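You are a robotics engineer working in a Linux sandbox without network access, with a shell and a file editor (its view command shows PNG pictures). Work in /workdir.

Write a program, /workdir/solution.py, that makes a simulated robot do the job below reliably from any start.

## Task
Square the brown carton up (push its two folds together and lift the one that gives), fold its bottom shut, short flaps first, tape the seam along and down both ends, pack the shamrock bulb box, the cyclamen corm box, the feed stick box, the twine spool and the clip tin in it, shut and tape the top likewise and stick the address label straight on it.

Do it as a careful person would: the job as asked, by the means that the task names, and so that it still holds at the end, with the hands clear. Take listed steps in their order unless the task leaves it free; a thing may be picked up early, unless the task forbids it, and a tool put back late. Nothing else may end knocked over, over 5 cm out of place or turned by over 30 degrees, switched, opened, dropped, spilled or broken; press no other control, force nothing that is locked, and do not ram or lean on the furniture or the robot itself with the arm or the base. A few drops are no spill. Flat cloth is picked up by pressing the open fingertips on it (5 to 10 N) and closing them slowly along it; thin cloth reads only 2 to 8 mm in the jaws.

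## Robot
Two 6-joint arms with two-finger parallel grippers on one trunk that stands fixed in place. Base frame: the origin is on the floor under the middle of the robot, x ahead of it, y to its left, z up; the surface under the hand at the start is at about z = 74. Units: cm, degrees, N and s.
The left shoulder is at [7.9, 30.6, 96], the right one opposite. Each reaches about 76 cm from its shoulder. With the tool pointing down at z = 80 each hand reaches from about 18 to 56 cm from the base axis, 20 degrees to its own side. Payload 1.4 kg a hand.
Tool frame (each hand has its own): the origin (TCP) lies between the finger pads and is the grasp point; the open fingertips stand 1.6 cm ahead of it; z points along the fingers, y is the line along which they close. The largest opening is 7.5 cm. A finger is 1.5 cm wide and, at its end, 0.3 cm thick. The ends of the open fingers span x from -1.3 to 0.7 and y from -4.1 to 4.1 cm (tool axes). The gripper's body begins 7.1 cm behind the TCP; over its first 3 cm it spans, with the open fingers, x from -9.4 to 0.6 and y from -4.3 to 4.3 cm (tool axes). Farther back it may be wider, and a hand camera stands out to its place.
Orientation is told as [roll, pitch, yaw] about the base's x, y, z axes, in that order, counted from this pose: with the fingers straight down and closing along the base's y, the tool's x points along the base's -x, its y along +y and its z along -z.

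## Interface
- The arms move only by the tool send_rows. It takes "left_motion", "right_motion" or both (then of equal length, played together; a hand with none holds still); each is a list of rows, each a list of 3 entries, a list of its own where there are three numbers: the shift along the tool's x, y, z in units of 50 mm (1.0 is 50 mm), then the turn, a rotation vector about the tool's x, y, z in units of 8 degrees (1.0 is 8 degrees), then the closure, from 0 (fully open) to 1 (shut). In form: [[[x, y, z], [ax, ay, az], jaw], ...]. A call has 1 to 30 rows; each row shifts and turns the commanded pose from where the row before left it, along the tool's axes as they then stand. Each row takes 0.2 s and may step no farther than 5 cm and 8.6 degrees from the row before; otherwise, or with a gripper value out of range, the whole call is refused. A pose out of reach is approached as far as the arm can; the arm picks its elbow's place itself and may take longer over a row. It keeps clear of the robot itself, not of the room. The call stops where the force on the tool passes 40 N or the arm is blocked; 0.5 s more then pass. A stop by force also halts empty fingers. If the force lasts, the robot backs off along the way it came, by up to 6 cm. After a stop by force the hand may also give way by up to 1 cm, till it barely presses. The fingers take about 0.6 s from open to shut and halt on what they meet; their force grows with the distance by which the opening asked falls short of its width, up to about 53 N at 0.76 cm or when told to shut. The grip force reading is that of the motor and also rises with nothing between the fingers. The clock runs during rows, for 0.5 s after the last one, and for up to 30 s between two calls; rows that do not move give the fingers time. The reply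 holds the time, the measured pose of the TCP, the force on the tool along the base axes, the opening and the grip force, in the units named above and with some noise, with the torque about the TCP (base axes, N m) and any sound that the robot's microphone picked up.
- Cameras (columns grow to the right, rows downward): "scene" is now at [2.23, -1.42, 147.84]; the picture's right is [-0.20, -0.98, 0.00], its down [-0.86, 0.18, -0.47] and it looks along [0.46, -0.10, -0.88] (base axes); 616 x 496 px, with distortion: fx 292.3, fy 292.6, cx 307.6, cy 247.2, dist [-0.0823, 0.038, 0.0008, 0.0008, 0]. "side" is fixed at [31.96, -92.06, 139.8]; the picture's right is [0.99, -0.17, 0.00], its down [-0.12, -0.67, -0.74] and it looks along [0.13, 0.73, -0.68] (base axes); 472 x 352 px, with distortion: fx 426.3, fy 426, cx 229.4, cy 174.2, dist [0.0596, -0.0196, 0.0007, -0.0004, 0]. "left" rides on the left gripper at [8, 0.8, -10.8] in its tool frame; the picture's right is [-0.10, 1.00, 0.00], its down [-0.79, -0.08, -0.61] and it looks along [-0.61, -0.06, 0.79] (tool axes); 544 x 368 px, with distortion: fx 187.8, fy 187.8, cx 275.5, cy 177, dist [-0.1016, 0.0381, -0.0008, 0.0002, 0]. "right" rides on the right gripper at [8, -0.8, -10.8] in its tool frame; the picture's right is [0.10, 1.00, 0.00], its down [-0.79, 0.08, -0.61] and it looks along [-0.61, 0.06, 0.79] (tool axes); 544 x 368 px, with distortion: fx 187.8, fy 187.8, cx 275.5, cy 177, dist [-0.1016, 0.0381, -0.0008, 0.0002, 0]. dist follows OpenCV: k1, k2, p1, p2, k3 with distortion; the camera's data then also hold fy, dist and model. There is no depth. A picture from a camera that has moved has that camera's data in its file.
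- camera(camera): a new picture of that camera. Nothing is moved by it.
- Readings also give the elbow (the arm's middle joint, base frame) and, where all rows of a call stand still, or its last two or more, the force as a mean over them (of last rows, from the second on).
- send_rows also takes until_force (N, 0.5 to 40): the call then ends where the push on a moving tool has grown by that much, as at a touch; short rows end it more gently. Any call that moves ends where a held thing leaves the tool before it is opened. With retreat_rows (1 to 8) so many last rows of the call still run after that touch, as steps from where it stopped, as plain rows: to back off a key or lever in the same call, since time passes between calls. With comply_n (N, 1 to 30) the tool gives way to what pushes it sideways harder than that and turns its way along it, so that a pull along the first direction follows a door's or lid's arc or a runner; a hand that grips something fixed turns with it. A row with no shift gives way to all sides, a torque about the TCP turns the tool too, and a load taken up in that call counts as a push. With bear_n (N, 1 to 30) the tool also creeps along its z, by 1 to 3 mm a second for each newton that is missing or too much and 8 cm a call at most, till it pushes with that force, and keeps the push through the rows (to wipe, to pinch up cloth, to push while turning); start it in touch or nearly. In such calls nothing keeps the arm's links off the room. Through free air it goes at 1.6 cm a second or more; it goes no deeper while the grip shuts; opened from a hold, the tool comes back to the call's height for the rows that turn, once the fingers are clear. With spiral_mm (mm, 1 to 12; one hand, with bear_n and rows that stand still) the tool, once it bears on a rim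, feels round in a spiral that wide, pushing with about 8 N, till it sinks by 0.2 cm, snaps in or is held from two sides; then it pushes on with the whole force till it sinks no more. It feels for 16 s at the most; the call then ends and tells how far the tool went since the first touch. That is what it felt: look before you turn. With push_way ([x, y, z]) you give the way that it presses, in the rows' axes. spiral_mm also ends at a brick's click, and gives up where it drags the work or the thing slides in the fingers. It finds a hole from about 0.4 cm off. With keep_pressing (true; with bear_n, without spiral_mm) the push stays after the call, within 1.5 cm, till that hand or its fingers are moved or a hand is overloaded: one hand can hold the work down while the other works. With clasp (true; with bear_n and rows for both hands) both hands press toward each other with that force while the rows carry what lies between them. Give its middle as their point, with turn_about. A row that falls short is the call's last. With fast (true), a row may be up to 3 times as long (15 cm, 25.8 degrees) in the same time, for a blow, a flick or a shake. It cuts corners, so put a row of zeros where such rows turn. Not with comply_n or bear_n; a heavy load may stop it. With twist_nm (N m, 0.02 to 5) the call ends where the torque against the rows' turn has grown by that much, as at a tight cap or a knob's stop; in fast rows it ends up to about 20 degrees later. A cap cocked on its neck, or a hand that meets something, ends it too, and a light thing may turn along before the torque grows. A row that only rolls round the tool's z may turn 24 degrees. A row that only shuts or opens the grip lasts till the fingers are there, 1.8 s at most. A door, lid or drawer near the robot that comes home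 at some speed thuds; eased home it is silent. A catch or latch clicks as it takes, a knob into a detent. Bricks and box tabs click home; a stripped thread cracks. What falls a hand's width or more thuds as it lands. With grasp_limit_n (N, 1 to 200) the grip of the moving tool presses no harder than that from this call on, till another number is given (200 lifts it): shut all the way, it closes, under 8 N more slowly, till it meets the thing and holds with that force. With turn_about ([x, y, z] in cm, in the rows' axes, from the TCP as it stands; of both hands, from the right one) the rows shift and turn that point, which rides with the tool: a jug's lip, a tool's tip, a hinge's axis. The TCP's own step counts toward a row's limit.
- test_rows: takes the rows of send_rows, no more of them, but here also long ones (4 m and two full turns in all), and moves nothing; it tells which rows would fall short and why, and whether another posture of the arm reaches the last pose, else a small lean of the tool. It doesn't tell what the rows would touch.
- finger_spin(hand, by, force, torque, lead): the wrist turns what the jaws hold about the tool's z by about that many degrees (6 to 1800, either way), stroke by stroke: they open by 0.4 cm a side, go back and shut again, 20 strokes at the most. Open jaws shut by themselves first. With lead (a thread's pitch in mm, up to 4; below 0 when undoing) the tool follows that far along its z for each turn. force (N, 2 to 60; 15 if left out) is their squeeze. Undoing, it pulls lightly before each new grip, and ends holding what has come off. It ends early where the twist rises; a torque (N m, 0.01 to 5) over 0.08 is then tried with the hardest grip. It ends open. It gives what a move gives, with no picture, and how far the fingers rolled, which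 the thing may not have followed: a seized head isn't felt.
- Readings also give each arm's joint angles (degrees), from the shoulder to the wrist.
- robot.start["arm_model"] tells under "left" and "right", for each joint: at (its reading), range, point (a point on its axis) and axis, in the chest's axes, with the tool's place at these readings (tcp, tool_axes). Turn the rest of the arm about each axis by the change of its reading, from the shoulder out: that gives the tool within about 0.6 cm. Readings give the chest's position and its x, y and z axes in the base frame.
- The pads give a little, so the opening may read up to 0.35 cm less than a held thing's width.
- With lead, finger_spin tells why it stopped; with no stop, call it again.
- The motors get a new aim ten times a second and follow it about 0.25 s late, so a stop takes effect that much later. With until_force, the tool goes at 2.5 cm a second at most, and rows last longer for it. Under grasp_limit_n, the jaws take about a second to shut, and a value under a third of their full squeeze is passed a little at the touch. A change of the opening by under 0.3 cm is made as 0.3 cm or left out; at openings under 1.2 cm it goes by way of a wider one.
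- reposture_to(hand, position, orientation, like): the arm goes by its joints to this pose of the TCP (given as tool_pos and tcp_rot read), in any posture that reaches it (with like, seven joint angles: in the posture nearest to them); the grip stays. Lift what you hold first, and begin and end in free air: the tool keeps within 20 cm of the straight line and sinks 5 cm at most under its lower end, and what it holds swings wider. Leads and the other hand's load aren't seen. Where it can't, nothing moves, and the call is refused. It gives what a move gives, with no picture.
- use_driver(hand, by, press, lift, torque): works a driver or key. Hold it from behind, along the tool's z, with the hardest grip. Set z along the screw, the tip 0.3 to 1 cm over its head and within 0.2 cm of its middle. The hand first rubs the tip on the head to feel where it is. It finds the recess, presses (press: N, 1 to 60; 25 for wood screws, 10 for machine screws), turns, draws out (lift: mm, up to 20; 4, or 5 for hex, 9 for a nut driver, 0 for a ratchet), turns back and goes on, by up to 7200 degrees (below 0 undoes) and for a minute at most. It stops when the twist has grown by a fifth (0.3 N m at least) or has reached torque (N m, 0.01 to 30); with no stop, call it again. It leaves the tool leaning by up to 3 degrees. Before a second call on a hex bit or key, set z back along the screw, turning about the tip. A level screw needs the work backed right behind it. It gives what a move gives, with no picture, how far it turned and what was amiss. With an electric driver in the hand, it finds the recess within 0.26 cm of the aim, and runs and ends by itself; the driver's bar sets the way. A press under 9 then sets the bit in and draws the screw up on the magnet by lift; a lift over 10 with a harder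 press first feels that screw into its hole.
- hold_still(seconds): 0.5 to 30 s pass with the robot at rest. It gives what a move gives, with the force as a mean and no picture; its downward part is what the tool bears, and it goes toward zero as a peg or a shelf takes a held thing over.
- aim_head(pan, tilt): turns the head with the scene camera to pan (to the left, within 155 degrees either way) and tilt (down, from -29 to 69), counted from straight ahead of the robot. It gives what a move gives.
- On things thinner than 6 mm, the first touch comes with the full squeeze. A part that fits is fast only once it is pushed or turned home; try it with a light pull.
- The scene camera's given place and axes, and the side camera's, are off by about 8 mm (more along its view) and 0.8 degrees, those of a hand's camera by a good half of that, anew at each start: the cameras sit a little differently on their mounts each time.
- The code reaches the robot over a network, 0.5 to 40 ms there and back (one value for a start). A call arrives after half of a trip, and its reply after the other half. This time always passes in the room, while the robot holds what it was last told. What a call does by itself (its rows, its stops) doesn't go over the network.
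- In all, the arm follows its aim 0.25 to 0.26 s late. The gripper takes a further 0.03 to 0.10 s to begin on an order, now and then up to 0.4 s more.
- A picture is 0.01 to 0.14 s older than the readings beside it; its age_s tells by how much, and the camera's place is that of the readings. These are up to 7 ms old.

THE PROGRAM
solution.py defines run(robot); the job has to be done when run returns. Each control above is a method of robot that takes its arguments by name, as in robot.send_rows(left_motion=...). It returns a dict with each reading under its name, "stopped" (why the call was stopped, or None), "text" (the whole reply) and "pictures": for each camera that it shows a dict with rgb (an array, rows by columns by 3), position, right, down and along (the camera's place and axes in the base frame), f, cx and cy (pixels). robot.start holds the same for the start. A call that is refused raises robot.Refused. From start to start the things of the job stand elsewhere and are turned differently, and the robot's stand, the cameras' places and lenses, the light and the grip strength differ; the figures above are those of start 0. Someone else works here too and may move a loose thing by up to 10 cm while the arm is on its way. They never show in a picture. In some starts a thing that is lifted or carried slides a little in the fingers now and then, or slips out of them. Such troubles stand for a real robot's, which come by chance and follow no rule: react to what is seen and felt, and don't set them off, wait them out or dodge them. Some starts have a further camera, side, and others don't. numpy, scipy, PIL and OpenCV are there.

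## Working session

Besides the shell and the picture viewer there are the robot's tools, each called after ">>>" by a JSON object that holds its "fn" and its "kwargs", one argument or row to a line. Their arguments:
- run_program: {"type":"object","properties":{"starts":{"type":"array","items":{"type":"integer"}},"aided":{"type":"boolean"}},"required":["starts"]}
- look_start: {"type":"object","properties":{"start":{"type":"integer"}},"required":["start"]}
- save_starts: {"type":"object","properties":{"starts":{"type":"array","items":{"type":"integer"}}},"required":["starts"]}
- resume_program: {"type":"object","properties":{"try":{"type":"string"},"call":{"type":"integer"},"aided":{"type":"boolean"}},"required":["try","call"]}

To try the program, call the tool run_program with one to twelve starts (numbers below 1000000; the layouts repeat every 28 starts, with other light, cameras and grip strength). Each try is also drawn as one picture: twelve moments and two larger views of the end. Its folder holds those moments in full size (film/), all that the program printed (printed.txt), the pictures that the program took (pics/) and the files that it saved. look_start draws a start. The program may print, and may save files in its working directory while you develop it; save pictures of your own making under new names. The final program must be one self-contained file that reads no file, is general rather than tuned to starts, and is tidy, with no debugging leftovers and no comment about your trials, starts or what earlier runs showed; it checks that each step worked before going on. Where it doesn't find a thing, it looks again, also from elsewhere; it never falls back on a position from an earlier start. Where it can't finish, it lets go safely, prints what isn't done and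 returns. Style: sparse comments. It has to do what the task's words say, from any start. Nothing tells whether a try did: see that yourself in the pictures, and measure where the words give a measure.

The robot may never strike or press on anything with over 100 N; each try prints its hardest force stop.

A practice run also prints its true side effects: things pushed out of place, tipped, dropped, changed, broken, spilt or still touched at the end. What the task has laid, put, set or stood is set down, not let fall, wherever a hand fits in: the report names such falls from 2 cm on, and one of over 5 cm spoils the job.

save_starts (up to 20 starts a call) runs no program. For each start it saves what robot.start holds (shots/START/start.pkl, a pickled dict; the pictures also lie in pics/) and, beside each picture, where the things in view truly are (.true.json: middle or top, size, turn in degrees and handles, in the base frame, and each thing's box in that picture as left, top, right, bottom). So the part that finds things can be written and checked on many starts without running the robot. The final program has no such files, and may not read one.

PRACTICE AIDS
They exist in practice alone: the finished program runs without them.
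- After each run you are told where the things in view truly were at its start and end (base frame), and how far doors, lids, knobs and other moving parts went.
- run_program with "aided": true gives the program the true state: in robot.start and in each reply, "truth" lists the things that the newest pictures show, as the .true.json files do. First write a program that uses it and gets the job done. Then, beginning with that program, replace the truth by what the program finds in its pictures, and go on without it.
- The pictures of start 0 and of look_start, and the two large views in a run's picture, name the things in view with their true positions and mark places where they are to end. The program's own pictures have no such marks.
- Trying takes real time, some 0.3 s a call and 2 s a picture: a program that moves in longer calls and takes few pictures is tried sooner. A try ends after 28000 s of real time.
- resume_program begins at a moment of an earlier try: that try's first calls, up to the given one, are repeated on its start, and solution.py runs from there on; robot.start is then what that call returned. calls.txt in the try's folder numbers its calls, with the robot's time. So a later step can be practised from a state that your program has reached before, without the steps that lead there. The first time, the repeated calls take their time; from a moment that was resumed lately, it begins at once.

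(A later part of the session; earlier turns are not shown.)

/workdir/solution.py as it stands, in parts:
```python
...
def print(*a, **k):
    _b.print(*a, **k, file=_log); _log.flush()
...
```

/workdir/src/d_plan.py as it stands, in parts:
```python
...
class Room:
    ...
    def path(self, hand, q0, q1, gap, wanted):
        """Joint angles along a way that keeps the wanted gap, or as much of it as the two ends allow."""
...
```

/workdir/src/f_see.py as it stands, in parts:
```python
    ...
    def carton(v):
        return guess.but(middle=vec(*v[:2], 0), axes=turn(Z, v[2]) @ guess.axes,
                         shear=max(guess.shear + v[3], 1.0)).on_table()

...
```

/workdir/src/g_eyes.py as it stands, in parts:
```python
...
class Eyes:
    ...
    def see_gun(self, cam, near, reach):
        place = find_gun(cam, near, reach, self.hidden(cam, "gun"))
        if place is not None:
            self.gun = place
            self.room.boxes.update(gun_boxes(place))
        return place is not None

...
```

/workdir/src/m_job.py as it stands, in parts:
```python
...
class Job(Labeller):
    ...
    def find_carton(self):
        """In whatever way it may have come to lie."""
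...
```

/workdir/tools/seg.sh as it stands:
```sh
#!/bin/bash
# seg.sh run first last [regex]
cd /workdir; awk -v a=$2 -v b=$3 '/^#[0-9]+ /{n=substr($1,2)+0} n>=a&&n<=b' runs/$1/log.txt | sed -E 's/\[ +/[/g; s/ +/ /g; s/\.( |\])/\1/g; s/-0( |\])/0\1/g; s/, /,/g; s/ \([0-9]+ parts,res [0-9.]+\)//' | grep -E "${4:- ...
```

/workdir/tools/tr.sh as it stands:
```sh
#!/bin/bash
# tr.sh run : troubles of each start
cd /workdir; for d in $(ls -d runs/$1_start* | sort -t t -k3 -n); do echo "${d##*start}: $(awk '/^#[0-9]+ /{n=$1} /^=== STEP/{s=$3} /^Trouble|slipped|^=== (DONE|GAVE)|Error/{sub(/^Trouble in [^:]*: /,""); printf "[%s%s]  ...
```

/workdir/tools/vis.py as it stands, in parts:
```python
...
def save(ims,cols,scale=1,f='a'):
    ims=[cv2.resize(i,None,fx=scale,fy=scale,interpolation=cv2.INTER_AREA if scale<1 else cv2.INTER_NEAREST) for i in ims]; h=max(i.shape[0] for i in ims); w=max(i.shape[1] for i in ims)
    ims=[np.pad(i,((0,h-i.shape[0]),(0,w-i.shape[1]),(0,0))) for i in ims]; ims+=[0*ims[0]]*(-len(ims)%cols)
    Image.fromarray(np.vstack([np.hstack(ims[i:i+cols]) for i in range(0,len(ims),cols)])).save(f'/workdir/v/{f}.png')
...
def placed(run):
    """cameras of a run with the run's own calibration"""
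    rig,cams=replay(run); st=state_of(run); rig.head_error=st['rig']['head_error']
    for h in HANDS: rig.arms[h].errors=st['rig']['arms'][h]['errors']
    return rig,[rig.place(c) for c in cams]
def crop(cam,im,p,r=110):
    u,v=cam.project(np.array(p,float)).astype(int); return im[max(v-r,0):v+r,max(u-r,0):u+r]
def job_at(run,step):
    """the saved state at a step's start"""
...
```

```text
truly, at the start (base frame, cm): brown carton middle [49.5, -6.5, 74.2], turned -90.0 degrees; shamrock bulb box middle [50.2, 33.1, 76.0], turned 86.0 degrees; brown carton inside top [45.0, -6.5, 82.8], turned -90.0 degrees; cyclamen corm box middle [58.4, 27.0, 76.0], turned 121.0 degrees; feed stick box middle [41.2, 25.3, 75.2], turned 130.0 degrees; twine spool middle [69.4, 27.5, 75.9], turned 145.0 degrees; clip tin middle [39.6, 13.8, 75.5], turned -174.0 degrees; address label middle [59.0, 14.0, 81.5], turned -90.0 degrees; brown carton front bottom flap middle [40.1, -6.5, 74.2], turned to 0.0 degrees (shut 90.0, open 0.0); brown carton left bottom flap middle [40.5, -3.0, 74.9], turned to 0.0 degrees (shut 90.0, open 0.0); brown carton back bottom flap middle [40.1, -23.5, 75.2], turned to 0.0 degrees (shut 90.0, open 0.0); brown carton left wall middle [49.5, -3.0, 74.9], turned to 2.0 degrees (shut 90.0, open 0.0); brown carton right bottom flap middle [40.5, -27.0, 74.5], turned to -0.0 degrees (shut 90.0, open 0.0); brown carton back wall middle [49.5, -23.5, 75.2], turned to 178.0 degrees (shut 90.0, open 0.0); spider plantlet middle [49.8, 73.3, 79.8], turned 90.0 degrees; brown carton right wall middle [49.5, -27.0, 74.5], turned to 2.0 degrees (shut 90.0, open 0.0)
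truly, at the end (base frame, cm): brown carton inside top [41.9, -19.5, 74.8], turned -43.0 degrees; cyclamen corm box middle [44.9, -26.0, 76.7], turned 140.0 degrees; feed stick box middle [39.6, -12.1, 75.9], turned -45.0 degrees; twine spool middle [39.7, -20.2, 76.2], turned -176.0 degrees; clip tin middle [34.7, -16.0, 76.2], turned -77.0 degrees; address label middle [38.8, -22.0, 84.5], turned -132.0 degrees; brown carton back wall middle [35.9, -25.9, 79.2], turned to 89.9 degrees (shut 90.0, open 0.0); brown carton back top flap middle [38.9, -22.7, 84.3], turned to 90.2 degrees (shut 90.0, open 0.0); red tape gun middle [50.4, -49.9, 76.9], turned 8.0 degrees; brown carton right top flap middle [47.6, -24.9, 83.9], turned to 90.0 degrees (shut 90.0, open 0.0); spider plantlet middle [49.8, 73.3, 79.8], turned 90.0 degrees; brown carton right wall middle [50.8, -27.8, 79.2], turned to 90.1 degrees (shut 90.0, open 0.0); brown carton back bottom flap middle [38.9, -22.7, 74.2], turned to 90.0 degrees (shut 90.0, open 0.0); brown carton left top flap middle [36.1, -14.2, 83.9], turned to 90.0 degrees (shut 90.0, open 0.0)
truly, parts that move: brown carton front bottom flap turns from 90 (shut) to 0 (open) degrees: 0 at the start, -0.7 to 90.3 on the way, 90 at the end; brown carton left bottom flap turns from 90 (shut) to 0 (open) degrees: 0 at the start, 0 to 131.5 on the way, 89.7 at the end; brown carton back bottom flap turns from 90 (shut) to 0 (open) degrees: 0 at the start, 0 to 90.3 on the way, 90 at the end; brown carton left wall turns from 90 (shut) to 0 (open) degrees: 2 at the start, 2 to 112.1 on the way, 90.1 at the end; brown carton right bottom flap turns from 90 (shut) to 0 (open) degrees: -0 at the start, -0 to 127.4 on the way, 89.7 at the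 end; brown carton back wall turns from 90 (shut) to 0 (open) degrees: 178 at the start, 45 to 178 on the way, 89.9 at the end; brown carton right wall turns from 90 (shut) to 0 (open) degrees: 2 at the start, 2 to 135 on the way, 90.1 at the end; brown carton left top flap turns from 90 (shut) to 0 (open) degrees: 0 at the start, 0 to 127.3 on the way, 90 at the end

start 173: the program ran to its end; ended at 160 s after 78 calls; force stops 0; side effects: shamrock bulb box was let fall 4 cm into its place; picture: runs/122_start173/film.png
truly, at the start (base frame, cm): shamrock bulb box middle [36.1, 16.7, 76.0], turned 100.0 degrees; brown carton inside top [45.0, -6.5, 82.8], turned -90.0 degrees; cyclamen corm box middle [42.3, 31.1, 76.0], turned -64.0 degrees; feed stick box middle [33.5, 32.5, 75.2], turned -105.0 degrees; twine spool middle [54.3, 35.0, 75.9], turned -68.0 degrees; clip tin middle [48.1, 18.3, 75.5], turned -79.0 degrees; address label middle [59.0, 14.0, 81.5], turned -90.0 degrees; brown carton left bottom flap middle [40.5, -3.0, 74.9], turned to 0.0 degrees (shut 90.0, open 0.0); brown carton front bottom flap middle [40.1, -6.5, 74.2], turned to 0.0 degrees (shut 90.0, open 0.0); brown carton back bottom flap middle [40.1, -23.5, 75.2], turned to 0.0 degrees (shut 90.0, open 0.0); brown carton left wall middle [49.5, -3.0, 74.9], turned to 2.0 degrees (shut 90.0, open 0.0); brown carton right bottom flap middle [40.5, -27.0, 74.5], turned to -0.0 degrees (shut 90.0, open 0.0); brown carton back wall middle [49.5, -23.5, 75.2], turned to 178.0 degrees (shut 90.0, open 0.0); brown carton right wall middle [49.5, -27.0, 74.5], turned to 2.0 degrees (shut 90.0, open 0.0); label feeder middle [61.6, 14.0, 77.7], turned -90.0 degrees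; brown carton left top flap middle [58.5, -3.0, 74.9], turned to 0.0 degrees (shut 90.0, open 0.0)
truly, at the end (base frame, cm): shamrock bulb box middle [36.8, 16.8, 76.0], turned 110.0 degrees; brown carton inside top [45.0, -6.5, 82.8], turned -90.0 degrees; cyclamen corm box middle [42.3, 31.1, 76.0], turned -64.0 degrees; feed stick box middle [33.5, 32.5, 75.2], turned -105.0 degrees; twine spool middle [54.3, 35.0, 75.9], turned -68.0 degrees; clip tin middle [48.1, 18.3, 75.5], turned -79.0 degrees; address label middle [59.0, 14.0, 81.5], turned -90.0 degrees; spider plantlet middle [49.8, 73.3, 79.8], turned 90.0 degrees; red tape gun middle [50.4, -49.1, 76.9], turned 10.0 degrees
truly, parts that move: brown carton left bottom flap turns from 90 (shut) to 0 (open) degrees: 0 at the start, 0 to 0 on the way, 0 at the end; brown carton front bottom flap turns from 90 (shut) to 0 (open) degrees: 0 at the start, 0 to 0 on the way, 0 at the end; brown carton back bottom flap turns from 90 (shut) to 0 (open) degrees: 0 at the start, 0 to 0 on the way, 0 at the end; brown carton left wall turns from 90 (shut) to 0 (open) degrees: 2 at the start, 2 to 2 on the way, 2 at the end; brown carton right bottom flap turns from 90 (shut) to 0 (open) degrees: -0 at the start, -0 to -0 on the way, -0 at the end; brown carton back wall turns from 90 (shut) to 0 (open) degrees: 178 at the start, 178 to 178 on the way, 178 at the end; brown carton right wall turns from 90 (shut) to 0 (open) degrees: 2 at the start, 2 to 2 on the way, 2 at the end; brown carton left top flap turns from 90 (shut) to 0 (open) degrees: 0 at the start, 0 to 0 on the way, 0 at the end

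start 174: the program ran to its end; ended at 1344 s after 524 calls; force stops 0; side effects: none; picture: runs/122_start174/film.png
truly, at the start (base frame, cm): brown carton middle [35.5, -26.9, 74.2], turned -71.0 degrees; shamrock bulb box middle [31.5, 3.8, 76.0], turned 163.0 degrees; brown carton inside top [31.2, -28.4, 82.8], turned -71.0 degrees; cyclamen corm box middle [41.5, -6.5, 76.0], turned -94.0 degrees; feed stick box middle [43.1, 2.5, 75.2], turned 167.0 degrees; twine spool middle [41.1, 12.5, 75.9], turned -65.0 degrees; clip tin middle [63.1, 8.6, 75.5], turned 84.0 degrees; address label middle [57.8, -2.8, 81.5], turned -85.0 degrees; spider plantlet middle [44.9, 53.3, 79.8], turned 90.0 degrees; brown carton left bottom flap middle [25.8, -26.5, 74.9], turned to 0.0 degrees (shut 90.0, open 0.0); brown carton front bottom flap middle [26.6, -30.0, 74.2], turned to 0.0 degrees (shut 90.0, open 0.0); brown carton left wall middle [34.3, -23.6, 74.9], turned to 2.0 degrees (shut 90.0, open 0.0); spider plantlet middle [51.9, 53.3, 79.8], turned 90.0 degrees; brown carton back bottom flap middle [32.1, -46.1, 75.2], turned to 0.0 degrees (shut 90.0, open 0.0); brown carton back wall middle [41.0, -43.0, 75.2], turned to 178.0 degrees (shut 90.0, open 0.0); brown carton left top flap middle [42.8, -20.7, 74.9], turned to 0.0 degrees (shut 90.0, open 0.0)
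truly, at the end (base frame, cm): brown carton middle [50.2, -19.3, 79.2], turned -50.0 degrees; shamrock bulb box middle [50.3, -26.9, 76.7], turned 129.0 degrees; brown carton inside top [43.5, -24.9, 74.8], turned -50.0 degrees; cyclamen corm box middle [45.6, -31.3, 76.7], turned 132.0 degrees; feed stick box middle [42.6, -17.5, 75.9], turned -48.0 degrees; twine spool middle [37.5, -20.9, 76.6], turned 67.0 degrees; clip tin middle [41.9, -25.5, 75.8], turned 113.0 degrees; address label middle [39.9, -26.0, 84.5], turned -140.0 degrees; spider plantlet middle [44.9, 53.3, 79.8], turned 90.0 degrees; brown carton back wall middle [36.8, -30.4, 79.2], turned to 90.0 degrees (shut 90.0, open 0.0); brown carton back top flap middle [40.2, -27.7, 84.3], turned to 90.2 degrees (shut 90.0, open 0.0); spider plantlet middle [51.9, 53.3, 79.8], turned 90.0 degrees; blue vial middle [46.5, 64.0, 78.1], turned 90.0 degrees; brown carton right top flap middle [48.6, -30.9, 83.9], turned to 89.9 degrees (shut 90.0, open 0.0); blue vial middle [52.5, 64.0, 78.1], turned 90.0 degrees; cuttings block middle [55.5, 53.5, 76.1], turned -90.0 degrees
truly, parts that move: brown carton left bottom flap turns from 90 (shut) to 0 (open) degrees: 0 at the start, 0 to 129.1 on the way, 89.7 at the end; brown carton front bottom flap turns from 90 (shut) to 0 (open) degrees: 0 at the start, -0.6 to 90.3 on the way, 90 at the end; brown carton left wall turns from 90 (shut) to 0 (open) degrees: 2 at the start, 2 to 135 on the way, 90 at the end; brown carton back bottom flap turns from 90 (shut) to 0 (open) degrees: 0 at the start, -0.9 to 90.3 on the way, 90 at the end; brown carton back wall turns from 90 (shut) to 0 (open) degrees: 178 at the start, 45 to 178 on the way, 90 at the end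; brown carton left top flap turns from 90 (shut) to 0 (open) degrees: 0 at the start, 0 to 126.5 on the way, 89.9 at the end; brown carton front top flap turns from 90 (shut) to 0 (open) degrees: 0 at the start, 0 to 90.3 on the way, 90.2 at the end; brown carton right bottom flap turns from 90 (shut) to 0 (open) degrees: -0 at the start, -0 to 129.6 on the way, 89.7 at the end

start 175: the program ran to its end; ended at 1426 s after 561 calls; force stops 0; side effects: none; picture: runs/122_start175/film.png
truly, at the start (base frame, cm): brown carton middle [54.5, -16.5, 74.2], turned -90.0 degrees; shamrock bulb box middle [40.9, 22.1, 76.0], turned 21.0 degrees; brown carton inside top [50.0, -16.5, 82.8], turned -90.0 degrees; cyclamen corm box middle [51.5, 3.5, 76.0], turned -94.0 degrees; feed stick box middle [41.7, 5.8, 75.2], turned -128.0 degrees; twine spool middle [51.0, 23.6, 75.9], turned 97.0 degrees; clip tin middle [63.5, 24.3, 75.5], turned 61.0 degrees; address label middle [64.0, 4.0, 81.5], turned -90.0 degrees; brown carton left bottom flap middle [45.5, -13.0, 74.9], turned to 0.0 degrees (shut 90.0, open 0.0); brown carton front bottom flap middle [45.1, -16.5, 74.2], turned to 0.0 degrees (shut 90.0, open 0.0); brown carton left wall middle [54.5, -13.0, 74.9], turned to 2.0 degrees (shut 90.0, open 0.0); brown carton back bottom flap middle [45.1, -33.5, 75.2], turned to 0.0 degrees (shut 90.0, open 0.0); spider plantlet middle [54.9, 63.3, 79.8], turned 90.0 degrees; brown carton back wall middle [54.5, -33.5, 75.2], turned to 178.0 degrees (shut 90.0, open 0.0); brown carton left top flap middle [63.5, -13.0, 74.9], turned to 0.0 degrees (shut 90.0, open 0.0); brown carton front top flap middle [63.9, -16.5, 74.2], turned to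 0.0 degrees (shut 90.0, open 0.0)
truly, at the end (base frame, cm): brown carton middle [50.0, -11.4, 79.2], turned -41.0 degrees; shamrock bulb box middle [51.2, -18.6, 76.7], turned -41.0 degrees; brown carton inside top [44.3, -18.0, 74.8], turned -41.0 degrees; cyclamen corm box middle [47.4, -24.0, 76.7], turned 141.0 degrees; feed stick box middle [42.5, -10.6, 75.9], turned 142.0 degrees; twine spool middle [38.0, -14.6, 76.6], turned -104.0 degrees; clip tin middle [42.9, -18.9, 75.8], turned 64.0 degrees; address label middle [41.3, -20.7, 84.5], turned -130.0 degrees; brown carton back wall middle [38.6, -24.5, 79.2], turned to 90.0 degrees (shut 90.0, open 0.0); brown carton back top flap middle [41.4, -21.3, 84.3], turned to 90.2 degrees (shut 90.0, open 0.0); spider plantlet middle [54.9, 63.3, 79.8], turned 90.0 degrees; brown carton right top flap middle [50.2, -23.1, 83.9], turned to 90.0 degrees (shut 90.0, open 0.0); red tape gun middle [55.6, -59.6, 76.9], turned 9.0 degrees
truly, parts that move: brown carton left bottom flap turns from 90 (shut) to 0 (open) degrees: 0 at the start, 0 to 132.3 on the way, 89.7 at the end; brown carton front bottom flap turns from 90 (shut) to 0 (open) degrees: 0 at the start, -1.1 to 90.3 on the way, 90 at the end; brown carton left wall turns from 90 (shut) to 0 (open) degrees: 2 at the start, 2 to 135 on the way, 90 at the end; brown carton back bottom flap turns from 90 (shut) to 0 (open) degrees: 0 at the start, 0 to 90.3 on the way, 90 at the end; brown carton back wall turns from 90 (shut) to 0 (open) degrees: 178 at the start, 45 to 178 on the way, 90 at the end; brown carton left top flap turns from 90 (shut) to 0 (open) degrees: 0 at the start, 0 to 127.9 on the way, 90 at the end; brown carton front top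 flap turns from 90 (shut) to 0 (open) degrees: 0 at the start, 0 to 90.3 on the way, 90.2 at the end; brown carton back top flap turns from 90 (shut) to 0 (open) degrees: 0 at the start, -1.1 to 90.3 on the way, 90.2 at the end

start 177: the program ran to its end; ended at 1372 s after 539 calls; force stops 0; side effects: none; picture: runs/122_start177/film.png
truly, at the start (base frame, cm): brown carton middle [37.0, -19.0, 74.2], turned -73.0 degrees; shamrock bulb box middle [37.9, 1.1, 76.0], turned 152.0 degrees; brown carton inside top [32.7, -20.3, 82.8], turned -73.0 degrees; cyclamen corm box middle [30.2, 27.9, 76.0], turned -170.0 degrees; feed stick box middle [41.3, 13.0, 75.2], turned 34.0 degrees; twine spool middle [52.2, 25.0, 75.9], turned -69.0 degrees; clip tin middle [62.5, 21.8, 75.5], turned 86.0 degrees; address label middle [53.4, 9.4, 81.5], turned -98.0 degrees; brown carton left wall middle [36.0, -15.7, 74.9], turned to 2.0 degrees (shut 90.0, open 0.0); brown carton left bottom flap middle [27.4, -18.2, 74.9], turned to 0.0 degrees (shut 90.0, open 0.0); brown carton front bottom flap middle [28.0, -21.7, 74.2], turned to 0.0 degrees (shut 90.0, open 0.0); brown carton left top flap middle [44.6, -13.1, 74.9], turned to 0.0 degrees (shut 90.0, open 0.0); brown carton front top flap middle [46.0, -16.4, 74.2], turned to 0.0 degrees (shut 90.0, open 0.0); spider plantlet middle [44.9, 63.3, 79.8], turned 90.0 degrees; brown carton back wall middle [41.8, -35.3, 75.2], turned to 178.0 degrees (shut 90.0, open 0.0); brown carton back bottom flap middle [32.8, -38.0, 75.2], turned to 0.0 degrees (shut 90.0, open 0.0)
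truly, at the end (base frame, cm): brown carton middle [49.1, -12.2, 79.2], turned -42.0 degrees; shamrock bulb box middle [49.8, -19.6, 76.7], turned 138.0 degrees; brown carton inside top [43.2, -18.6, 74.8], turned -42.0 degrees; cyclamen corm box middle [46.1, -24.7, 76.7], turned 139.0 degrees; feed stick box middle [41.2, -11.6, 75.9], turned -39.0 degrees; twine spool middle [41.4, -19.4, 76.2], turned 71.0 degrees; clip tin middle [36.5, -15.7, 76.2], turned 64.0 degrees; address label middle [39.7, -20.7, 84.5], turned -132.0 degrees; spider plantlet middle [44.9, 63.3, 79.8], turned 90.0 degrees; brown carton back wall middle [37.3, -25.0, 79.2], turned to 90.0 degrees (shut 90.0, open 0.0); red tape gun middle [49.7, -55.7, 76.9], turned -9.0 degrees; brown carton back top flap middle [40.2, -21.8, 84.3], turned to 90.2 degrees (shut 90.0, open 0.0); spider plantlet middle [51.9, 63.3, 79.8], turned 90.0 degrees; brown carton right top flap middle [49.0, -23.9, 83.9], turned to 90.0 degrees (shut 90.0, open 0.0); cuttings block middle [55.5, 63.5, 76.1], turned -90.0 degrees; purple cutting middle [59.0, 63.8, 79.8], turned 90.0 degrees
truly, parts that move: brown carton left wall turns from 90 (shut) to 0 (open) degrees: 2 at the start, 2 to 135 on the way, 90 at the end; brown carton left bottom flap turns from 90 (shut) to 0 (open) degrees: 0 at the start, 0 to 130.9 on the way, 89.7 at the end; brown carton front bottom flap turns from 90 (shut) to 0 (open) degrees: 0 at the start, -0.4 to 90.3 on the way, 90 at the end; brown carton left top flap turns from 90 (shut) to 0 (open) degrees: 0 at the start, 0 to 124.5 on the way, 90 at the end; brown carton front top flap turns from 90 (shut) to 0 (open) degrees: 0 at the start, 0 to 90.3 on the way, 90.2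 at the end; brown carton back wall turns from 90 (shut) to 0 (open) degrees: 178 at the start, 45 to 178 on the way, 90 at the end; brown carton back bottom flap turns from 90 (shut) to 0 (open) degrees: 0 at the start, 0 to 90.3 on the way, 90 at the end; brown carton back top flap turns from 90 (shut) to 0 (open) degrees: 0 at the start, -1.5 to 90.3 on the way, 90.2 at the end

start 179: the program ran to its end; ended at 1419 s after 553 calls; force stops 0; side effects: none; picture: runs/122_start179/film.png
truly, at the start (base frame, cm): brown carton middle [46.9, -20.2, 74.2], turned -79.0 degrees; shamrock bulb box middle [37.0, -0.4, 76.0], turned 172.0 degrees; brown carton inside top [42.5, -21.1, 82.8], turned -79.0 degrees; cyclamen corm box middle [43.5, 8.4, 76.0], turned -118.0 degrees; feed stick box middle [47.8, 24.8, 75.2], turned 171.0 degrees; twine spool middle [36.7, 19.1, 75.9], turned 98.0 degrees; clip tin middle [59.3, 20.2, 75.5], turned -136.0 degrees; address label middle [53.1, 8.0, 81.5], turned -84.0 degrees; brown carton left bottom flap middle [37.4, -18.5, 74.9], turned to 0.0 degrees (shut 90.0, open 0.0); brown carton front bottom flap middle [37.7, -22.0, 74.2], turned to 0.0 degrees (shut 90.0, open 0.0); brown carton left wall middle [46.2, -16.8, 74.9], turned to 2.0 degrees (shut 90.0, open 0.0); brown carton back bottom flap middle [41.0, -38.7, 75.2], turned to 0.0 degrees (shut 90.0, open 0.0); brown carton left top flap middle [55.1, -15.1, 74.9], turned to 0.0 degrees (shut 90.0, open 0.0); brown carton front top flap middle [56.1, -18.4, 74.2], turned to 0.0 degrees (shut 90.0, open 0.0); brown carton back wall middle [50.2, -36.9, 75.2], turned to 178.0 degrees (shut 90.0, open 0.0); brown carton right bottom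 flap middle [42.0, -42.1, 74.5], turned to -0.0 degrees (shut 90.0, open 0.0)
truly, at the end (base frame, cm): brown carton middle [48.1, -11.7, 79.2], turned -44.0 degrees; shamrock bulb box middle [48.8, -19.6, 76.7], turned 138.0 degrees; brown carton inside top [42.1, -18.0, 74.8], turned -44.0 degrees; cyclamen corm box middle [45.2, -24.6, 76.7], turned -43.0 degrees; feed stick box middle [40.0, -10.6, 75.9], turned -40.0 degrees; twine spool middle [35.5, -14.9, 76.6], turned -146.0 degrees; clip tin middle [40.2, -18.7, 75.8], turned -81.0 degrees; address label middle [38.6, -20.4, 84.5], turned -134.0 degrees; spider plantlet middle [49.9, 63.3, 79.8], turned 90.0 degrees; brown carton back wall middle [36.1, -24.3, 79.2], turned to 90.2 degrees (shut 90.0, open 0.0); brown carton back top flap middle [39.1, -21.2, 84.3], turned to 90.1 degrees (shut 90.0, open 0.0); red tape gun middle [50.4, -56.0, 76.9], turned 12.0 degrees; brown carton right top flap middle [47.8, -23.5, 83.9], turned to 90.0 degrees (shut 90.0, open 0.0); spider plantlet middle [56.9, 63.3, 79.8], turned 90.0 degrees; brown carton back bottom flap middle [39.1, -21.2, 74.2], turned to 90.0 degrees (shut 90.0, open 0.0)
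truly, parts that move: brown carton left bottom flap turns from 90 (shut) to 0 (open) degrees: 0 at the start, 0 to 132.6 on the way, 89.7 at the end; brown carton front bottom flap turns from 90 (shut) to 0 (open) degrees: 0 at the start, -0.1 to 90.3 on the way, 90 at the end; brown carton left wall turns from 90 (shut) to 0 (open) degrees: 2 at the start, 2 to 135 on the way, 89.8 at the end; brown carton back bottom flap turns from 90 (shut) to 0 (open) degrees: 0 at the start, 0 to 90.3 on the way, 90 at the end; brown carton left top flap turns from 90 (shut) to 0 (open) degrees: 0 at the start, 0 to 127.1 on the way, 90 at the end; brown carton front top flap turns from 90 (shut) to 0 (open) degrees: 0 at the start, 0 to 90.3 on the way, 90.2 at the end; brown carton back wall turns from 90 (shut) to 0 (open) degrees: 178 at the start, 45 to 178 on the way, 90.2 at the end; brown carton right bottom flap turns from 90 (shut) to 0 (open) degrees: -0 at the start, -0 to 130.4 on the way, 89.7 at the end
```

```bash
cd /workdir; tools/tr.sh 122; tail -22 runs/122_start173/log.txt | cut -c1-200
```

```text
149: [10#582] === DONE at call 582 clock 1502 
155: [10#542] the tape gun has slipped from the right hand. [10#564] === DONE at call 564 clock 1473 
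168: [6#349] the twine spool has slipped from the right hand. [10#530] === DONE at call 530 clock 1336 
169: [4#180] the carton slid away under the far flap. [6#397] a move was cut short: stopped in row 19 (left hand): the force on the  [6#457] the twine spool is not packed. [10#634] === DONE at call 634 clock 1644 
170: [10#566] === DONE at call 566 clock 1445 
171: [9#523] the label does not lie straight on the carton. [9#534] the label does not lie straight on the carton. [9#545] the label does not lie straight on the carton. [9#556] the label does not lie straight on the carton. [9#567] the label does not lie straight on the carton. [9#578] the label does not lie straight on the carton. [9#589] the label does not lie straight on the carton. [9#600] the label does not lie straight on the carton. [9#602] === GAVE UP sticking the label on 
172: [10#525] === DONE at call 525 clock 1336 
173: [1#55] the shamrock bulb box has slipped from the left hand. [1#64] need at least one array to concatenate. [1#66] need at least one array to concatenate. [1#68] need at least one array to concatenate. [1#70] need at least one array to concatenate. [1#72] need at least one array to concatenate. [1#74] need at least one array to concatenate. [1#76] need at least one array to concatenate. [1#78] === GAVE UP squaring the carton 
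174: [10#524] === DONE at call 524 clock 1344 
175: [6#346] the feed stick box has slipped from the left hand. [10#561] === DONE at call 561 clock 1426 
177: [10#539] === DONE at call 539 clock 1372 
179: [10#532] the tape gun has slipped from the right hand. [10#553] === DONE at call 553 clock 1419 
Trouble in squaring the carton: need at least one array to concatenate.
#65 152s let_go<recover | l p[ 20.   53.9 102.1] e[-0. -0. -0.] a0 F[ 0. -1. -2.] o2.51 | r p[ 17.1 -57.9 101.1] e[0. 0. 0.] a0 F[-0. -1.  0.] o7.49
#66 SEE see_tube<find_carton carton [ 48.9 -15.1  74.5] way -89.9 shear 2 fits 0.96/0.00 0.96/0.00 0.38/0.21 0.47/0.39 0.35/0.56
Trouble in squaring the carton: need at least one array to concatenate.
#67 153s let_go<recover | l p[ 20.   53.9 102.1] e[-0. -0.  0.] a0 F[1. 1. 0.] o2.51 | r p[ 17.2 -57.9 101.1] e[ 0.  0. -0.] a0 F[ 0. -0. -0.] o7.49
#68 SEE see_tube<find_carton carton [ 48.9 -15.1  74.5] way -90.0 shear 2 fits 0.96/0.00 0.96/0.00 0.39/0.24 0.48/0.40 0.37/0.57
Trouble in squaring the carton: need at least one array to concatenate.
#69 154s let_go<recover | l p[ 20.   53.9 102.1] e[0. 0. 0.] a0 F[ 0. -0. -1.] o2.51 | r p[ 17.2 -57.9 101.1] e[-0.  0. -0.] a0 F[ 0. -1.  0.] o7.49
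#70 SEE see_tube<find_carton carton [ 48.9 -15.1  74.5] way -89.9 shear 2 fits 0.96/0.00 0.96/0.00 0.38/0.24 0.47/0.39 0.38/0.59
Trouble in squaring the carton: need at least one array to concatenate.
#71 156s let_go<recover | l p[ 20.   53.9 102.1] e[0. 0. 0.] a0 F[ 1.  1. -0.] o2.51 | r p[ 17.2 -57.9 101.1] e[0. 0. 0.] a0 F[-2. -1.  0.] o7.49
#72 SEE see_tube<find_carton carton [ 48.9 -15.1  74.5] way -89.9 shear 2 fits 0.93/0.00 0.93/0.00 0.39/0.24 0.48/0.39 0.37/0.58
Trouble in squaring the carton: need at least one array to concatenate.
#73 157s let_go<recover | l p[ 20.   53.9 102.1] e[0. 0. 0.] a0 F[ 0. -0.  1.] o2.51 | r p[ 17.2 -57.9 101.1] e[-0.  0. -0.] a0 F[-2.  1. -1.] o7.49
#74 SEE see_tube<find_carton carton [ 48.9 -15.1  74.5] way -89.9 shear 2 fits 0.96/0.00 0.96/0.00 0.39/0.24 0.48/0.40 0.37/0.58
Trouble in squaring the carton: need at least one array to concatenate.
#75 159s let_go<recover | l p[ 20.   53.9 102.1] e[0. 0. 0.] a0 F[-0.  1. -1.] o2.51 | r p[ 17.2 -57.9 101. ] e[-0. -0. -0.] a0 F[-2.  3. -2.] o7.49
#76 SEE see_tube<find_carton carton [ 48.9 -15.1  74.5] way -90.0 shear 2 fits 0.95/0.00 0.95/0.00 0.38/0.21 0.48/0.40 0.38/0.58
Trouble in squaring the carton: need at least one array to concatenate.
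#77 160s let_go<attempt | l p[ 20.   53.9 102.1] e[0. 0. 0.] a0 F[-0.  0.  0.] o2.51 | r p[ 17.2 -57.9 101.1] e[-0. -0.  0.] a0 F[-0. -1.  0.] o7.49
#78 SEE see_tube<find_carton carton [ 48.9 -15.1  74.5] way -90.0 shear 2 fits 0.94/0.00 0.94/0.00 0.38/0.24 0.48/0.40 0.37/0.58
=== GAVE UP squaring the carton
```

```bash
cd /workdir; cat > /tmp/t2.py <<'E'
import sys,traceback; sys.path.insert(0,'tools'); from vis import *
import solution as S
J,rs=job_at('122_start173',1); rig,cams=placed('122_start173'); cam=[c for c in cams if c.n==64][0]; J.rig.last=[r for r in rs[:64] if r[0]=='send_rows'][-1][2]
print([ (i,r[0]) for i,r in enumerate(rs) if 55<i<66])
E
python3 /tmp/t2.py; W=170 tools/seg.sh 122_start173 52 64; sed -n '/^class Room/,$p' src/d_plan.py | sed -n '/def travel/,$p'
```

```text
[(56, 'send_rows'), (57, 'send_rows'), (58, 'send_rows'), (59, 'camera'), (60, 'camera'), (61, 'send_rows'), (62, 'send_rows'), (63, 'send_rows'), (64, 'camera'), (65, 'send_rows')]
#52 129s pick<relay | l p[35.3 16.9 77.2] e[0.1 -0.1 0.1] a0 F[2 -2 0] o7.0
#53 132s pick<relay | l p[35.3 17.1 77.1] e[0 0.1 0 ] a0 F[0 0 0] o4.75
#54 133s pick<relay | l p[35.2 17.1 81.8] e[-0.1 0 -0.3] a0 F[1 0 -1] o4.79
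 >> #55 stopped in row 1 (left hand): the held thing left the tool; the commanded pose is now the measured one stopped in row 1 (left hand): the held thing left the tool;
#55 135s go<set_down | l p[35.5 17.1 82 ] e[-8.7 -25.2 -0.1] a80 F[-3 2 0] o2.21
Trouble in squaring the carton: the shamrock bulb box has slipped from the left hand.
#56 136s let_go<recover | l p[35.6 17.1 82.1] e[0.1 0 0 ] a0 F[0 0 -1] o1.02 | r p[24.1 -52 103 ] e[0 0 0] a0 F[0 0 0] o7.49
#57 137s let_go<recover | l p[35.6 17 82.1] e[0.1 -0.1 0 ] a0 F[-1 1 0] o2.51
#58 138s let_go<recover | l p[35.6 17 86.4] e[0.1 -0.1 -0.2] a0 F[0 0 -1] o2.51
#59 SEE see_tube<find_carton carton [48.9 -15.1 74.5] way -90.0 shear 2 fits 0.95/0.00 0.95/0.00 0.39/0.24 0.48/0.39 0.37/0.56
 carton [49.5 -15.1 74.7] moved[0.6 0 0.2] turned[0 0 0] shear 2 flaps [[0,0,0,0],[0,0,0,0]]
#60 SEE see_tube<find_carton carton [48.9 -15.1 74.5] way -89.9 shear 2 fits 0.96/0.00
 carton [49.5 -15.1 74.7] moved[0.6 0 0.2] turned[0 0 0] shear 2 flaps [[0,0,0,0],[0,0,0,0]]
#61 146s go<rest | l p[26.1 46 102 ] e[0.1 0 0 ] a1 F[1 0 0] o2.51
#62 148s go<rest | l p[20 53.9 102.1] e[0 -0.1 0.1] a0 F[1 -1 0] o2.51
#63 150s go<rest | r p[17.1 -58 101.1] e[0.1 0 0.1] a1 F[0 1 -1] o7.49
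#64 SEE see_tube<find_carton carton [48.9 -15.1 74.5] way -90.0 shear 2 fits 0.95/0.00 0.95/0.00 0.39/0.24 0.47/0.40 0.38/0.57
Trouble in squaring the carton: need at least one array to concatenate.
    def travel(self, hand, p, R, jaw=None, wanted=3.0, **more):
        rig, arm = self.rig, self.rig.arms[hand]
        jaw = rig.goal[hand][2] if jaw is None else jaw
        near, R = reachable(hand, p - arm.errors[6:9], R)
        if np.linalg.norm(near + arm.errors[6:9] - p) > 2:
            raise Failed(f"the {hand} arm does not reach {np.round(p)}")
        p = near + arm.errors[6:9]
        gaps = self.checker(hand, max(rig.opening(hand), 7.5 * (1 - jaw)), **more)
        route = self.path(hand, arm.joints(*rig.goal[hand][:2]), arm.joints(p, R), lambda q: gaps(q)[1].min(), wanted)
        poses = [chain(hand, q)[2:] for q in route]
        arrived = rig.follow({hand: [(at + arm.errors[6:9], axes, jaw, NO_PUSH) for at, axes in poses]},
                             step=4.8, spin=8.3)
        if arrived:
            rig.settle(hand)
        return arrived
```

```bash
cd /workdir; cat src/l_label.py; awk '/=== STEP 9/{f=1} f' runs/122_start171/log.txt | grep -v "^ *TRUE\|true carton" | head -32 | sed 's/  */ /g' | cut -c1-190
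```

```text
# ---- Labelling ----

def held_label(R, way):
    """In the tool's frame, the normal, width and length of a label that leaves the jaws toward a bearing."""
    normal = R[:, 1] * np.sign(R[2, 1])
    return R.T @ aim(cross(heading(way + 90), normal), normal)


class Labeller(Packer):
    hold, stuck = None, False

    def take_label(self):
        """Pinches the label's free end, short of the feeder's lip, and draws it off."""
        rig = self.rig
        self.seek("label", self.see_feeder, self.feeder, 12)
        way = heading(self.feeder[2])
        tip = vec(*self.feeder[:2], TABLE + 7.5) - way * (LABEL[0] / 2 - 1.8)
        choices = [aim(way * cos(dip) - Z * sin(dip), cross(Z, way) * side) @ turn(Y, yaw * side)
                   for yaw, dip in ((0, 13), (-25, 13), (-18, 25)) for side in (1, -1)]
        tips = [tip - way * 4, tip, tip - way * 10 + Z * 3]
        poses = self.room.stroke("left", tips, choices, [self.carton.panels()] * 3, opening=3.4, stiff=(3, 1.5, 20),
                                 skip=("feeder",), other=())
        p, R = poses[1]
        self.go("left", *poses[0], 0.55, 2)
        for _ in range(3):
            self.must({"left": [(p, R), ()]}, step=1)
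            self.must({"left": [(p + 0.6 * (p - rig.pose("left")[0]),), ()]})
            self.must({"left": [(None, None, 1)]}, grasp_limit_n=FULL_GRIP)
            if rig.opening("left") < 0.1:
                break
            self.must({"left": [(None, None, 0.55)]})
            p = p - way * 0.8
        else:
            self.must({"left": [poses[0]]}, step=1)
            raise Failed("the jaws shut on more than the label")
        hold = held_label(rig.pose("left")[1], self.feeder[2])
        points = np.array([hold @ (n, w, s) for w in (-3.8, 3.8) for s in (2, 7, 11) for n in (-s / 3, 0)])
        self.take_up("left", "label", points, partial(self.return_label, p, R))
        self.must({"left": [(p - way * 3 + Z * 0.4,), poses[2]]}, step=0.6)
        self.must({"left": [(poses[2][0] + Z * 12,)]}, step=1)
        self.room.forget("feeder label")
        self.hold = hold

    def return_label(self, p, R):
        way = heading(self.feeder[2])
        self.go("left", p + Z * 12, R)
        self.must({"left": [(p + Z * 0.5,)]}, step=0.5)
        self.unload("left")
        self.must({"left": [(None, None, 0.9)]})
        self.must({"left": [(p - way * 4 + Z * 0.5,), (p - way * 7 + Z * 3,)]}, step=0.5)

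    def lay_label(self, line, hold):
        """Lines the label up by eye, sets its far end on the carton and rolls it down."""
        rig, ex = self.rig, self.carton.frame()[0]
        slope, pinch = aim(ex * cos(25) - Z * sin(25), Z), TIP
        for _ in range(3):
            R = slope @ hold.T
            self.go("left", line - ex * 2 + Z * 10.5 - R @ pinch, R)
            p, R = rig.pose("left")
            along = R @ hold[:, 2]
            seen = find_label(rig.look("scene"), p + R @ pinch, bearing(along), np.degrees(np.arcsin(-along[2])), 23)
            if seen is None:
                if rig.opening("left") < 0.005:
                    self.unload("left")
                raise Failed("the label is not in the hand")
            pinch, hold = R.T @ (seen[0] - p), held_label(R, seen[1])
            if abs(wrap(seen[1] - bearing(ex))) < 4:
                break
        R = slope @ hold.T
        arc = [(-2, 10), (-2, 5.6)] + [(5.7 - 9.5 * cos(a), 9.5 * sin(a) + 0.2) for a in (28, 20, 12, 6, 2)]
        self.must({"left": [(line + ex * s + Z * z - R @ pinch, R) for s, z in arc]}, step=0.5)

    def press_label(self, line):
        """The right fingertips dab the label down and wipe back over it, while the left ones steady the carton."""
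        rig, room = self.rig, self.room
        ex, ey, top = self.carton.frame()
        choices = [aim(-ex * sin(a) - Z * cos(a), Z * side) for a in (35, 20) for side in (1, -1)]
        poses = room.stroke("right", [line + ex * s for s in (3.5, 1, -1.8, -4.8, 5.3)], choices,
                            [self.carton.panels()] * 5,
                            opening=3.5, stiff=(20, 0.5, 20), other=())
        dabs = pressed(poses, jaw_for(3.5), -Z * 7)
        self.approach("right", dabs[0], Z * 4 + ex * 2, 1.5)
        self.must({"right": [dabs[0][:3], dabs[0], ()]}, step=0.8)
        p, R = rig.goal["left"][:2]
        self.unload("left")
        self.stuck = True
        self.must({"left": [(p, R, 0.9)]})
        self.must({"left": [(p - ex * 4,), (p - ex * 7 + Z * 3,)]}, step=0.5)
        R = aim(ex * cos(40) - Z * sin(40), ey * np.sign(R[:, 0] @ ey))
        p = top - ex * 10 + ey * 4.5 - R @ TIP
        self.must({"left": [(p + Z * 3, R, 1), (p,), (p, R, 1, (-Z * 12, TIP))]}, step=1)
        for before, dab in zip(dabs, dabs[1:-1]):
            hop = [(before[0] + Z * 1.5, None, None, NO_PUSH), (dab[0] + Z * 1.5, dab[1])]
            self.must({"right": hop + [dab[:3], dab, ()]}, step=0.8)
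        self.must({"right": [(*dabs[-1][:3], (ex * 3 - Z * 7, TIP))]}, step=0.4)
        self.must({"right": [dabs[-1][:3] + (NO_PUSH,), (dabs[-1][0] + Z * 5 + ex * 5,)],
                   "left": [(p, R, 1, NO_PUSH), (p + Z * 4 - ex * 3,)]}, step=1)

    def label(self):
        self.rest(*HANDS)
        _, ey, top = self.see_carton().frame()
        if not self.stuck:
            if "left" not in self.loads:
                self.take_label()
            self.lay_label(top - ey * 4.3, self.hold)
            self.press_label(top - ey * 4.3)
        self.rest(*HANDS)
        ex, ey, top = self.see_carton().frame()
        seen = find_label(self.rig.look("scene"), top - ey * 4.3 - ex * 3.9, bearing(ex))
        if seen is None or abs(wrap(seen[1] - bearing(ex))) > 8:
            raise Failed("the label does not lie straight on the carton")
=== STEP 9 sticking the label on at call 488 clock 1233 cpu 73
#490 1241s go<rest | l p[ 26.2 46.1 101.8] e[ 0.2 0.1 -0.2] a0 F[1. 1. 1.] o0.0
#491 1247s go<rest | r p[ 24.1 -52.1 103. ] e[ 0.1 -0.1 -0. ] a1 F[ 2. -2. 3.] o5.58
#492 SEE label<attempt carton [ 44.3 -18.3 79.3] way -39.7 shear 90 fits 0.72/0.00
 carton [ 44.6 -18.8 79.2] moved[ 0.3 -0.4 -0.1] turned[-0. 0. -2.] shear 90 flaps [[90, 90, 90, 90], [90, 90, 90, 90]] (5 parts, res 0.1)
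#493 SEE feeder by scene: [64.2 3.9 4.3] TRUE [64.7, 3.5, 81.5] y-85.0 t0
#495 1258s go<take_label | l p[54.8 4.2 81.6] e[-0.1 0.3 -0.2] a1 F[0. 1. 4.] o3.41
#496 1260s take_label<label | l p[58.5 4.2 81.6] e[-0.3 0. -0.2] a0 F[-4. 3. 4.] o3.41
#497 1260s take_label<label | l p[58.7 4.2 81.7] e[-0.3 0.1 -0.2] a0 F[-2. 1. 1.] o3.41
#498 1261s take_label<label | l p[58.7 4.1 82.3] e[-0.3 -0. 0.3] a1 F[-2. 0. 1.] o0.01
#499 1266s take_label<label | l p[48.8 3.6 84.1] e[-0.2 -0. -0.8] a1 F[ 0. -1. -0.] o0.01
#500 1269s take_label<label | l p[48.8 3.8 96.3] e[-0.1 0.2 -0.6] a1 F[-0. 0. -1.] o0.01
#501 1272s go<lay_label | l p[ 39.5 -18.8 95.3] e[ 0.1 0.2 -0.4] a1 F[-1. 1. -2.] o0.01
#502 SEE label expected [ 40.1 -20.1 94.7] -39.3: [ 40.4 -21.2 94.7] -59.5 TRUE [43.1, -22.6, 91.4] y-129.0 t39
#503 1273s go<lay_label | l p[ 38.3 -18.4 95.6] e[-0.2 -0. -0.2] a0 F[-1. 4. 0.] o0.01
#504 SEE label expected [ 39.8 -20.4 94.9] -40.0: [ 39.7 -19.5 94.9] -19.3 TRUE [42.9, -20.8, 91.8] y-113.0 t39
#505 1275s go<lay_label | l p[ 38.9 -19. 95.2] e[-0.2 -0.3 -0.5] a1 F[ 1. -2. -0.] o0.01
#506 SEE label expected [ 39.8 -20.6 94.5] -39.5: [ 39.5 -21.7 94.5] -61.9 TRUE [42.2, -23.0, 91.3] y-130.0 t39
#507 1280s lay_label<label | l p[ 37.2 -17.1 86.6] e[ 0. -0.2 0.7] a1 F[ 0. -1. 1.] o0.01
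#508 1287s go<approach | r p[ 46.3 -25.6 90. ] e[ 0.3 -0.2 -0.1] a1 F[-7. -0. -2.] o3.48
#509 1289s press_label<label | r p[ 44.9 -24.4 86.1] e[ 0.3 -0.2 -0. ] a1 F[ 2. -1. 6.] o3.48
#510 1290s press_label<label | l p[ 37.2 -17.2 86.5] e[-0. -0.3 0.6] a2 F[0. 0. 0.] o0.81
#511 1294s press_label<label | l p[ 31.7 -12.6 88.6] e[-0.1 -0.1 -0.3] a0 F[ 1. -2. -1.] o0.81
#512 1298s press_label<label | l p[38. -7.6 85.2] e[-0.5 0.1 -0.4] a1 F[-0. -1. 12.] o0.0
#513 1302s press_label<label | r p[ 43.2 -22.9 86. ] e[ 0.5 -0.3 -0. ] a1 F[-1. -0. 7.] o3.47
#514 1306s press_label<label | r p[ 41. -21.2 86. ] e[ 0.4 -0.4 0. ] a1 F[1. 1. 8.] o3.48
#515 1310s press_label<label | r p[ 38.7 -19.2 86. ] e[ 0.4 -0.3 0. ] a1 F[-0. -1. 8.] o3.48
#516 1316s press_label<label | r p[ 45.8 -25.3 86. ] e[-0.1 0. -0.1] a1 F[-4. 1. 5.] o3.47
#517 1319s press_label<label | r p[ 49.4 -28.2 90.6] e[-0.4 0.2 -0.5] a6 F[-4. 0. -1.] o3.48 | l p[36.4 -6.1 89.6] e[ 0.2 -0.3 0.1] a0 F[ 0. -1. -1.] o0.0
#519 1328s go<rest | l p[ 25.9 45.9 101.8] e[-0.1 -0.1 -0.2] a1 F[-1. -1. -1.] o0.0
#521 1337s go<rest | r p[ 24.1 -51.9 102.9] e[ 0.1 0.1 -0.1] a0 F[ 1. -1. 1.] o3.48
#522 SEE label<attempt carton [ 44.3 -18.4 79.3] way -39.7 shear 90 fits 0.73/0.00
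```

```bash
cd /workdir; sed -n '/^def find_label/,/^def [a-z_]*(/p' src/f_see.py; sed -n '/^def search/,/^def /p' src/f_see.py | head -40; cat > /tmp/t2.py <<'E'
import sys,traceback; sys.path.insert(0,'tools'); from vis import *
J,rs=job_at('122_start173',1); rig,cams=placed('122_start173'); cam=[c for c in cams if c.n==64][0]; J.rig.last=[r for r in rs[:64] if r[0]=='send_rows'][-1][2]
J.rig.look=lambda n:cam
try:
    J.find_carton(); print(J.carton.shear); J.see_gun(cam,J.gun,15)
except Exception: print(traceback.format_exc()[-900:])
rig,cams=placed('122_start171')
save([crop(c,c.rgb,(42,-21,92),60) for c in cams if c.n in(502,504,506)],3,4)
E
python3 /tmp/t2.py; sed -n '/def cam_of/p' tools/dbg.py; grep -n "camera" tools/dbg.py | head
```

```text
def find_label(cam, pinch, way, dip=0.0, droop=0.0):
    """The point 1.8 cm from the label's near end, and its direction; None where it is not seen."""
    def shape(v):
        return label_strip(vec(*v[:2], pinch[2]), v[2], dip, v[3])

    ground = ("table", "card", "tape")
    score = np.float32(cam.mask("white")) - 0.5 * cam.mask(*ground)
    place, fit = search(cam, lambda p: shape(np.r_[p, droop]), vec(*pinch[:2], way), score, 2.5,
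                        np.arange(-24, 25, 4), 0.25, 1.0)
    values, seen = refine([cam], shape, np.r_[place, droop], ("white",), (1, 1, 8, droop / 4 + 1e-3), (4, 3, 2),
                          0.3, ground)
    return (vec(*values[:2], pinch[2]), values[2]) if fit > 0.5 and seen > 0.3 else None


def poster_box(place):
def search(cam, shape, guess, score, reach, turns, cell=0.4, rim=1.6):
    """The place (x, y, yaw) near the guess where the shape best covers high scores and is rimmed by low ones."""
    best = (-np.inf,)
    z = np.vstack(shape(guess))[:, 2].mean()
    size = np.linalg.norm(cam.cast(np.vstack(shape(guess)), z)[:, :2] - guess[:2], axis=1).max() + rim + 1
    seen, count = plan_view(cam, score, guess, size + reach, z, cell), round(size / cell)
    for yaw in guess[2] + np.asarray(turns):
        body = np.zeros((2 * count + 1,) * 2, np.uint8)
        for flat, _ in hulls(cam, shape(vec(*guess[:2], yaw)), z):
            cv2.fillConvexPoly(body, np.int32(((flat - guess[:2]) / cell + count)[:, ::-1] * 16), 1, shift=4)
        around = cv2.dilate(body, cv2.getStructuringElement(cv2.MORPH_ELLIPSE, (2 * round(rim / cell) + 1,) * 2)) - body
        fits = cv2.matchTemplate(seen, np.float32(body / body.sum() - around / around.sum()), cv2.TM_CCORR)
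        at = np.unravel_index(fits.argmax(), fits.shape)
        best = max(best, (fits.max(), *(guess[:2] + (np.array(at) - len(fits) // 2) * cell), yaw))
    return np.array(best[1:]), best[0]


def flat_carton(place):
1.9999995808944981
134:        if rec[0]!='camera': rig.last=px.unpack(rec[2])
```

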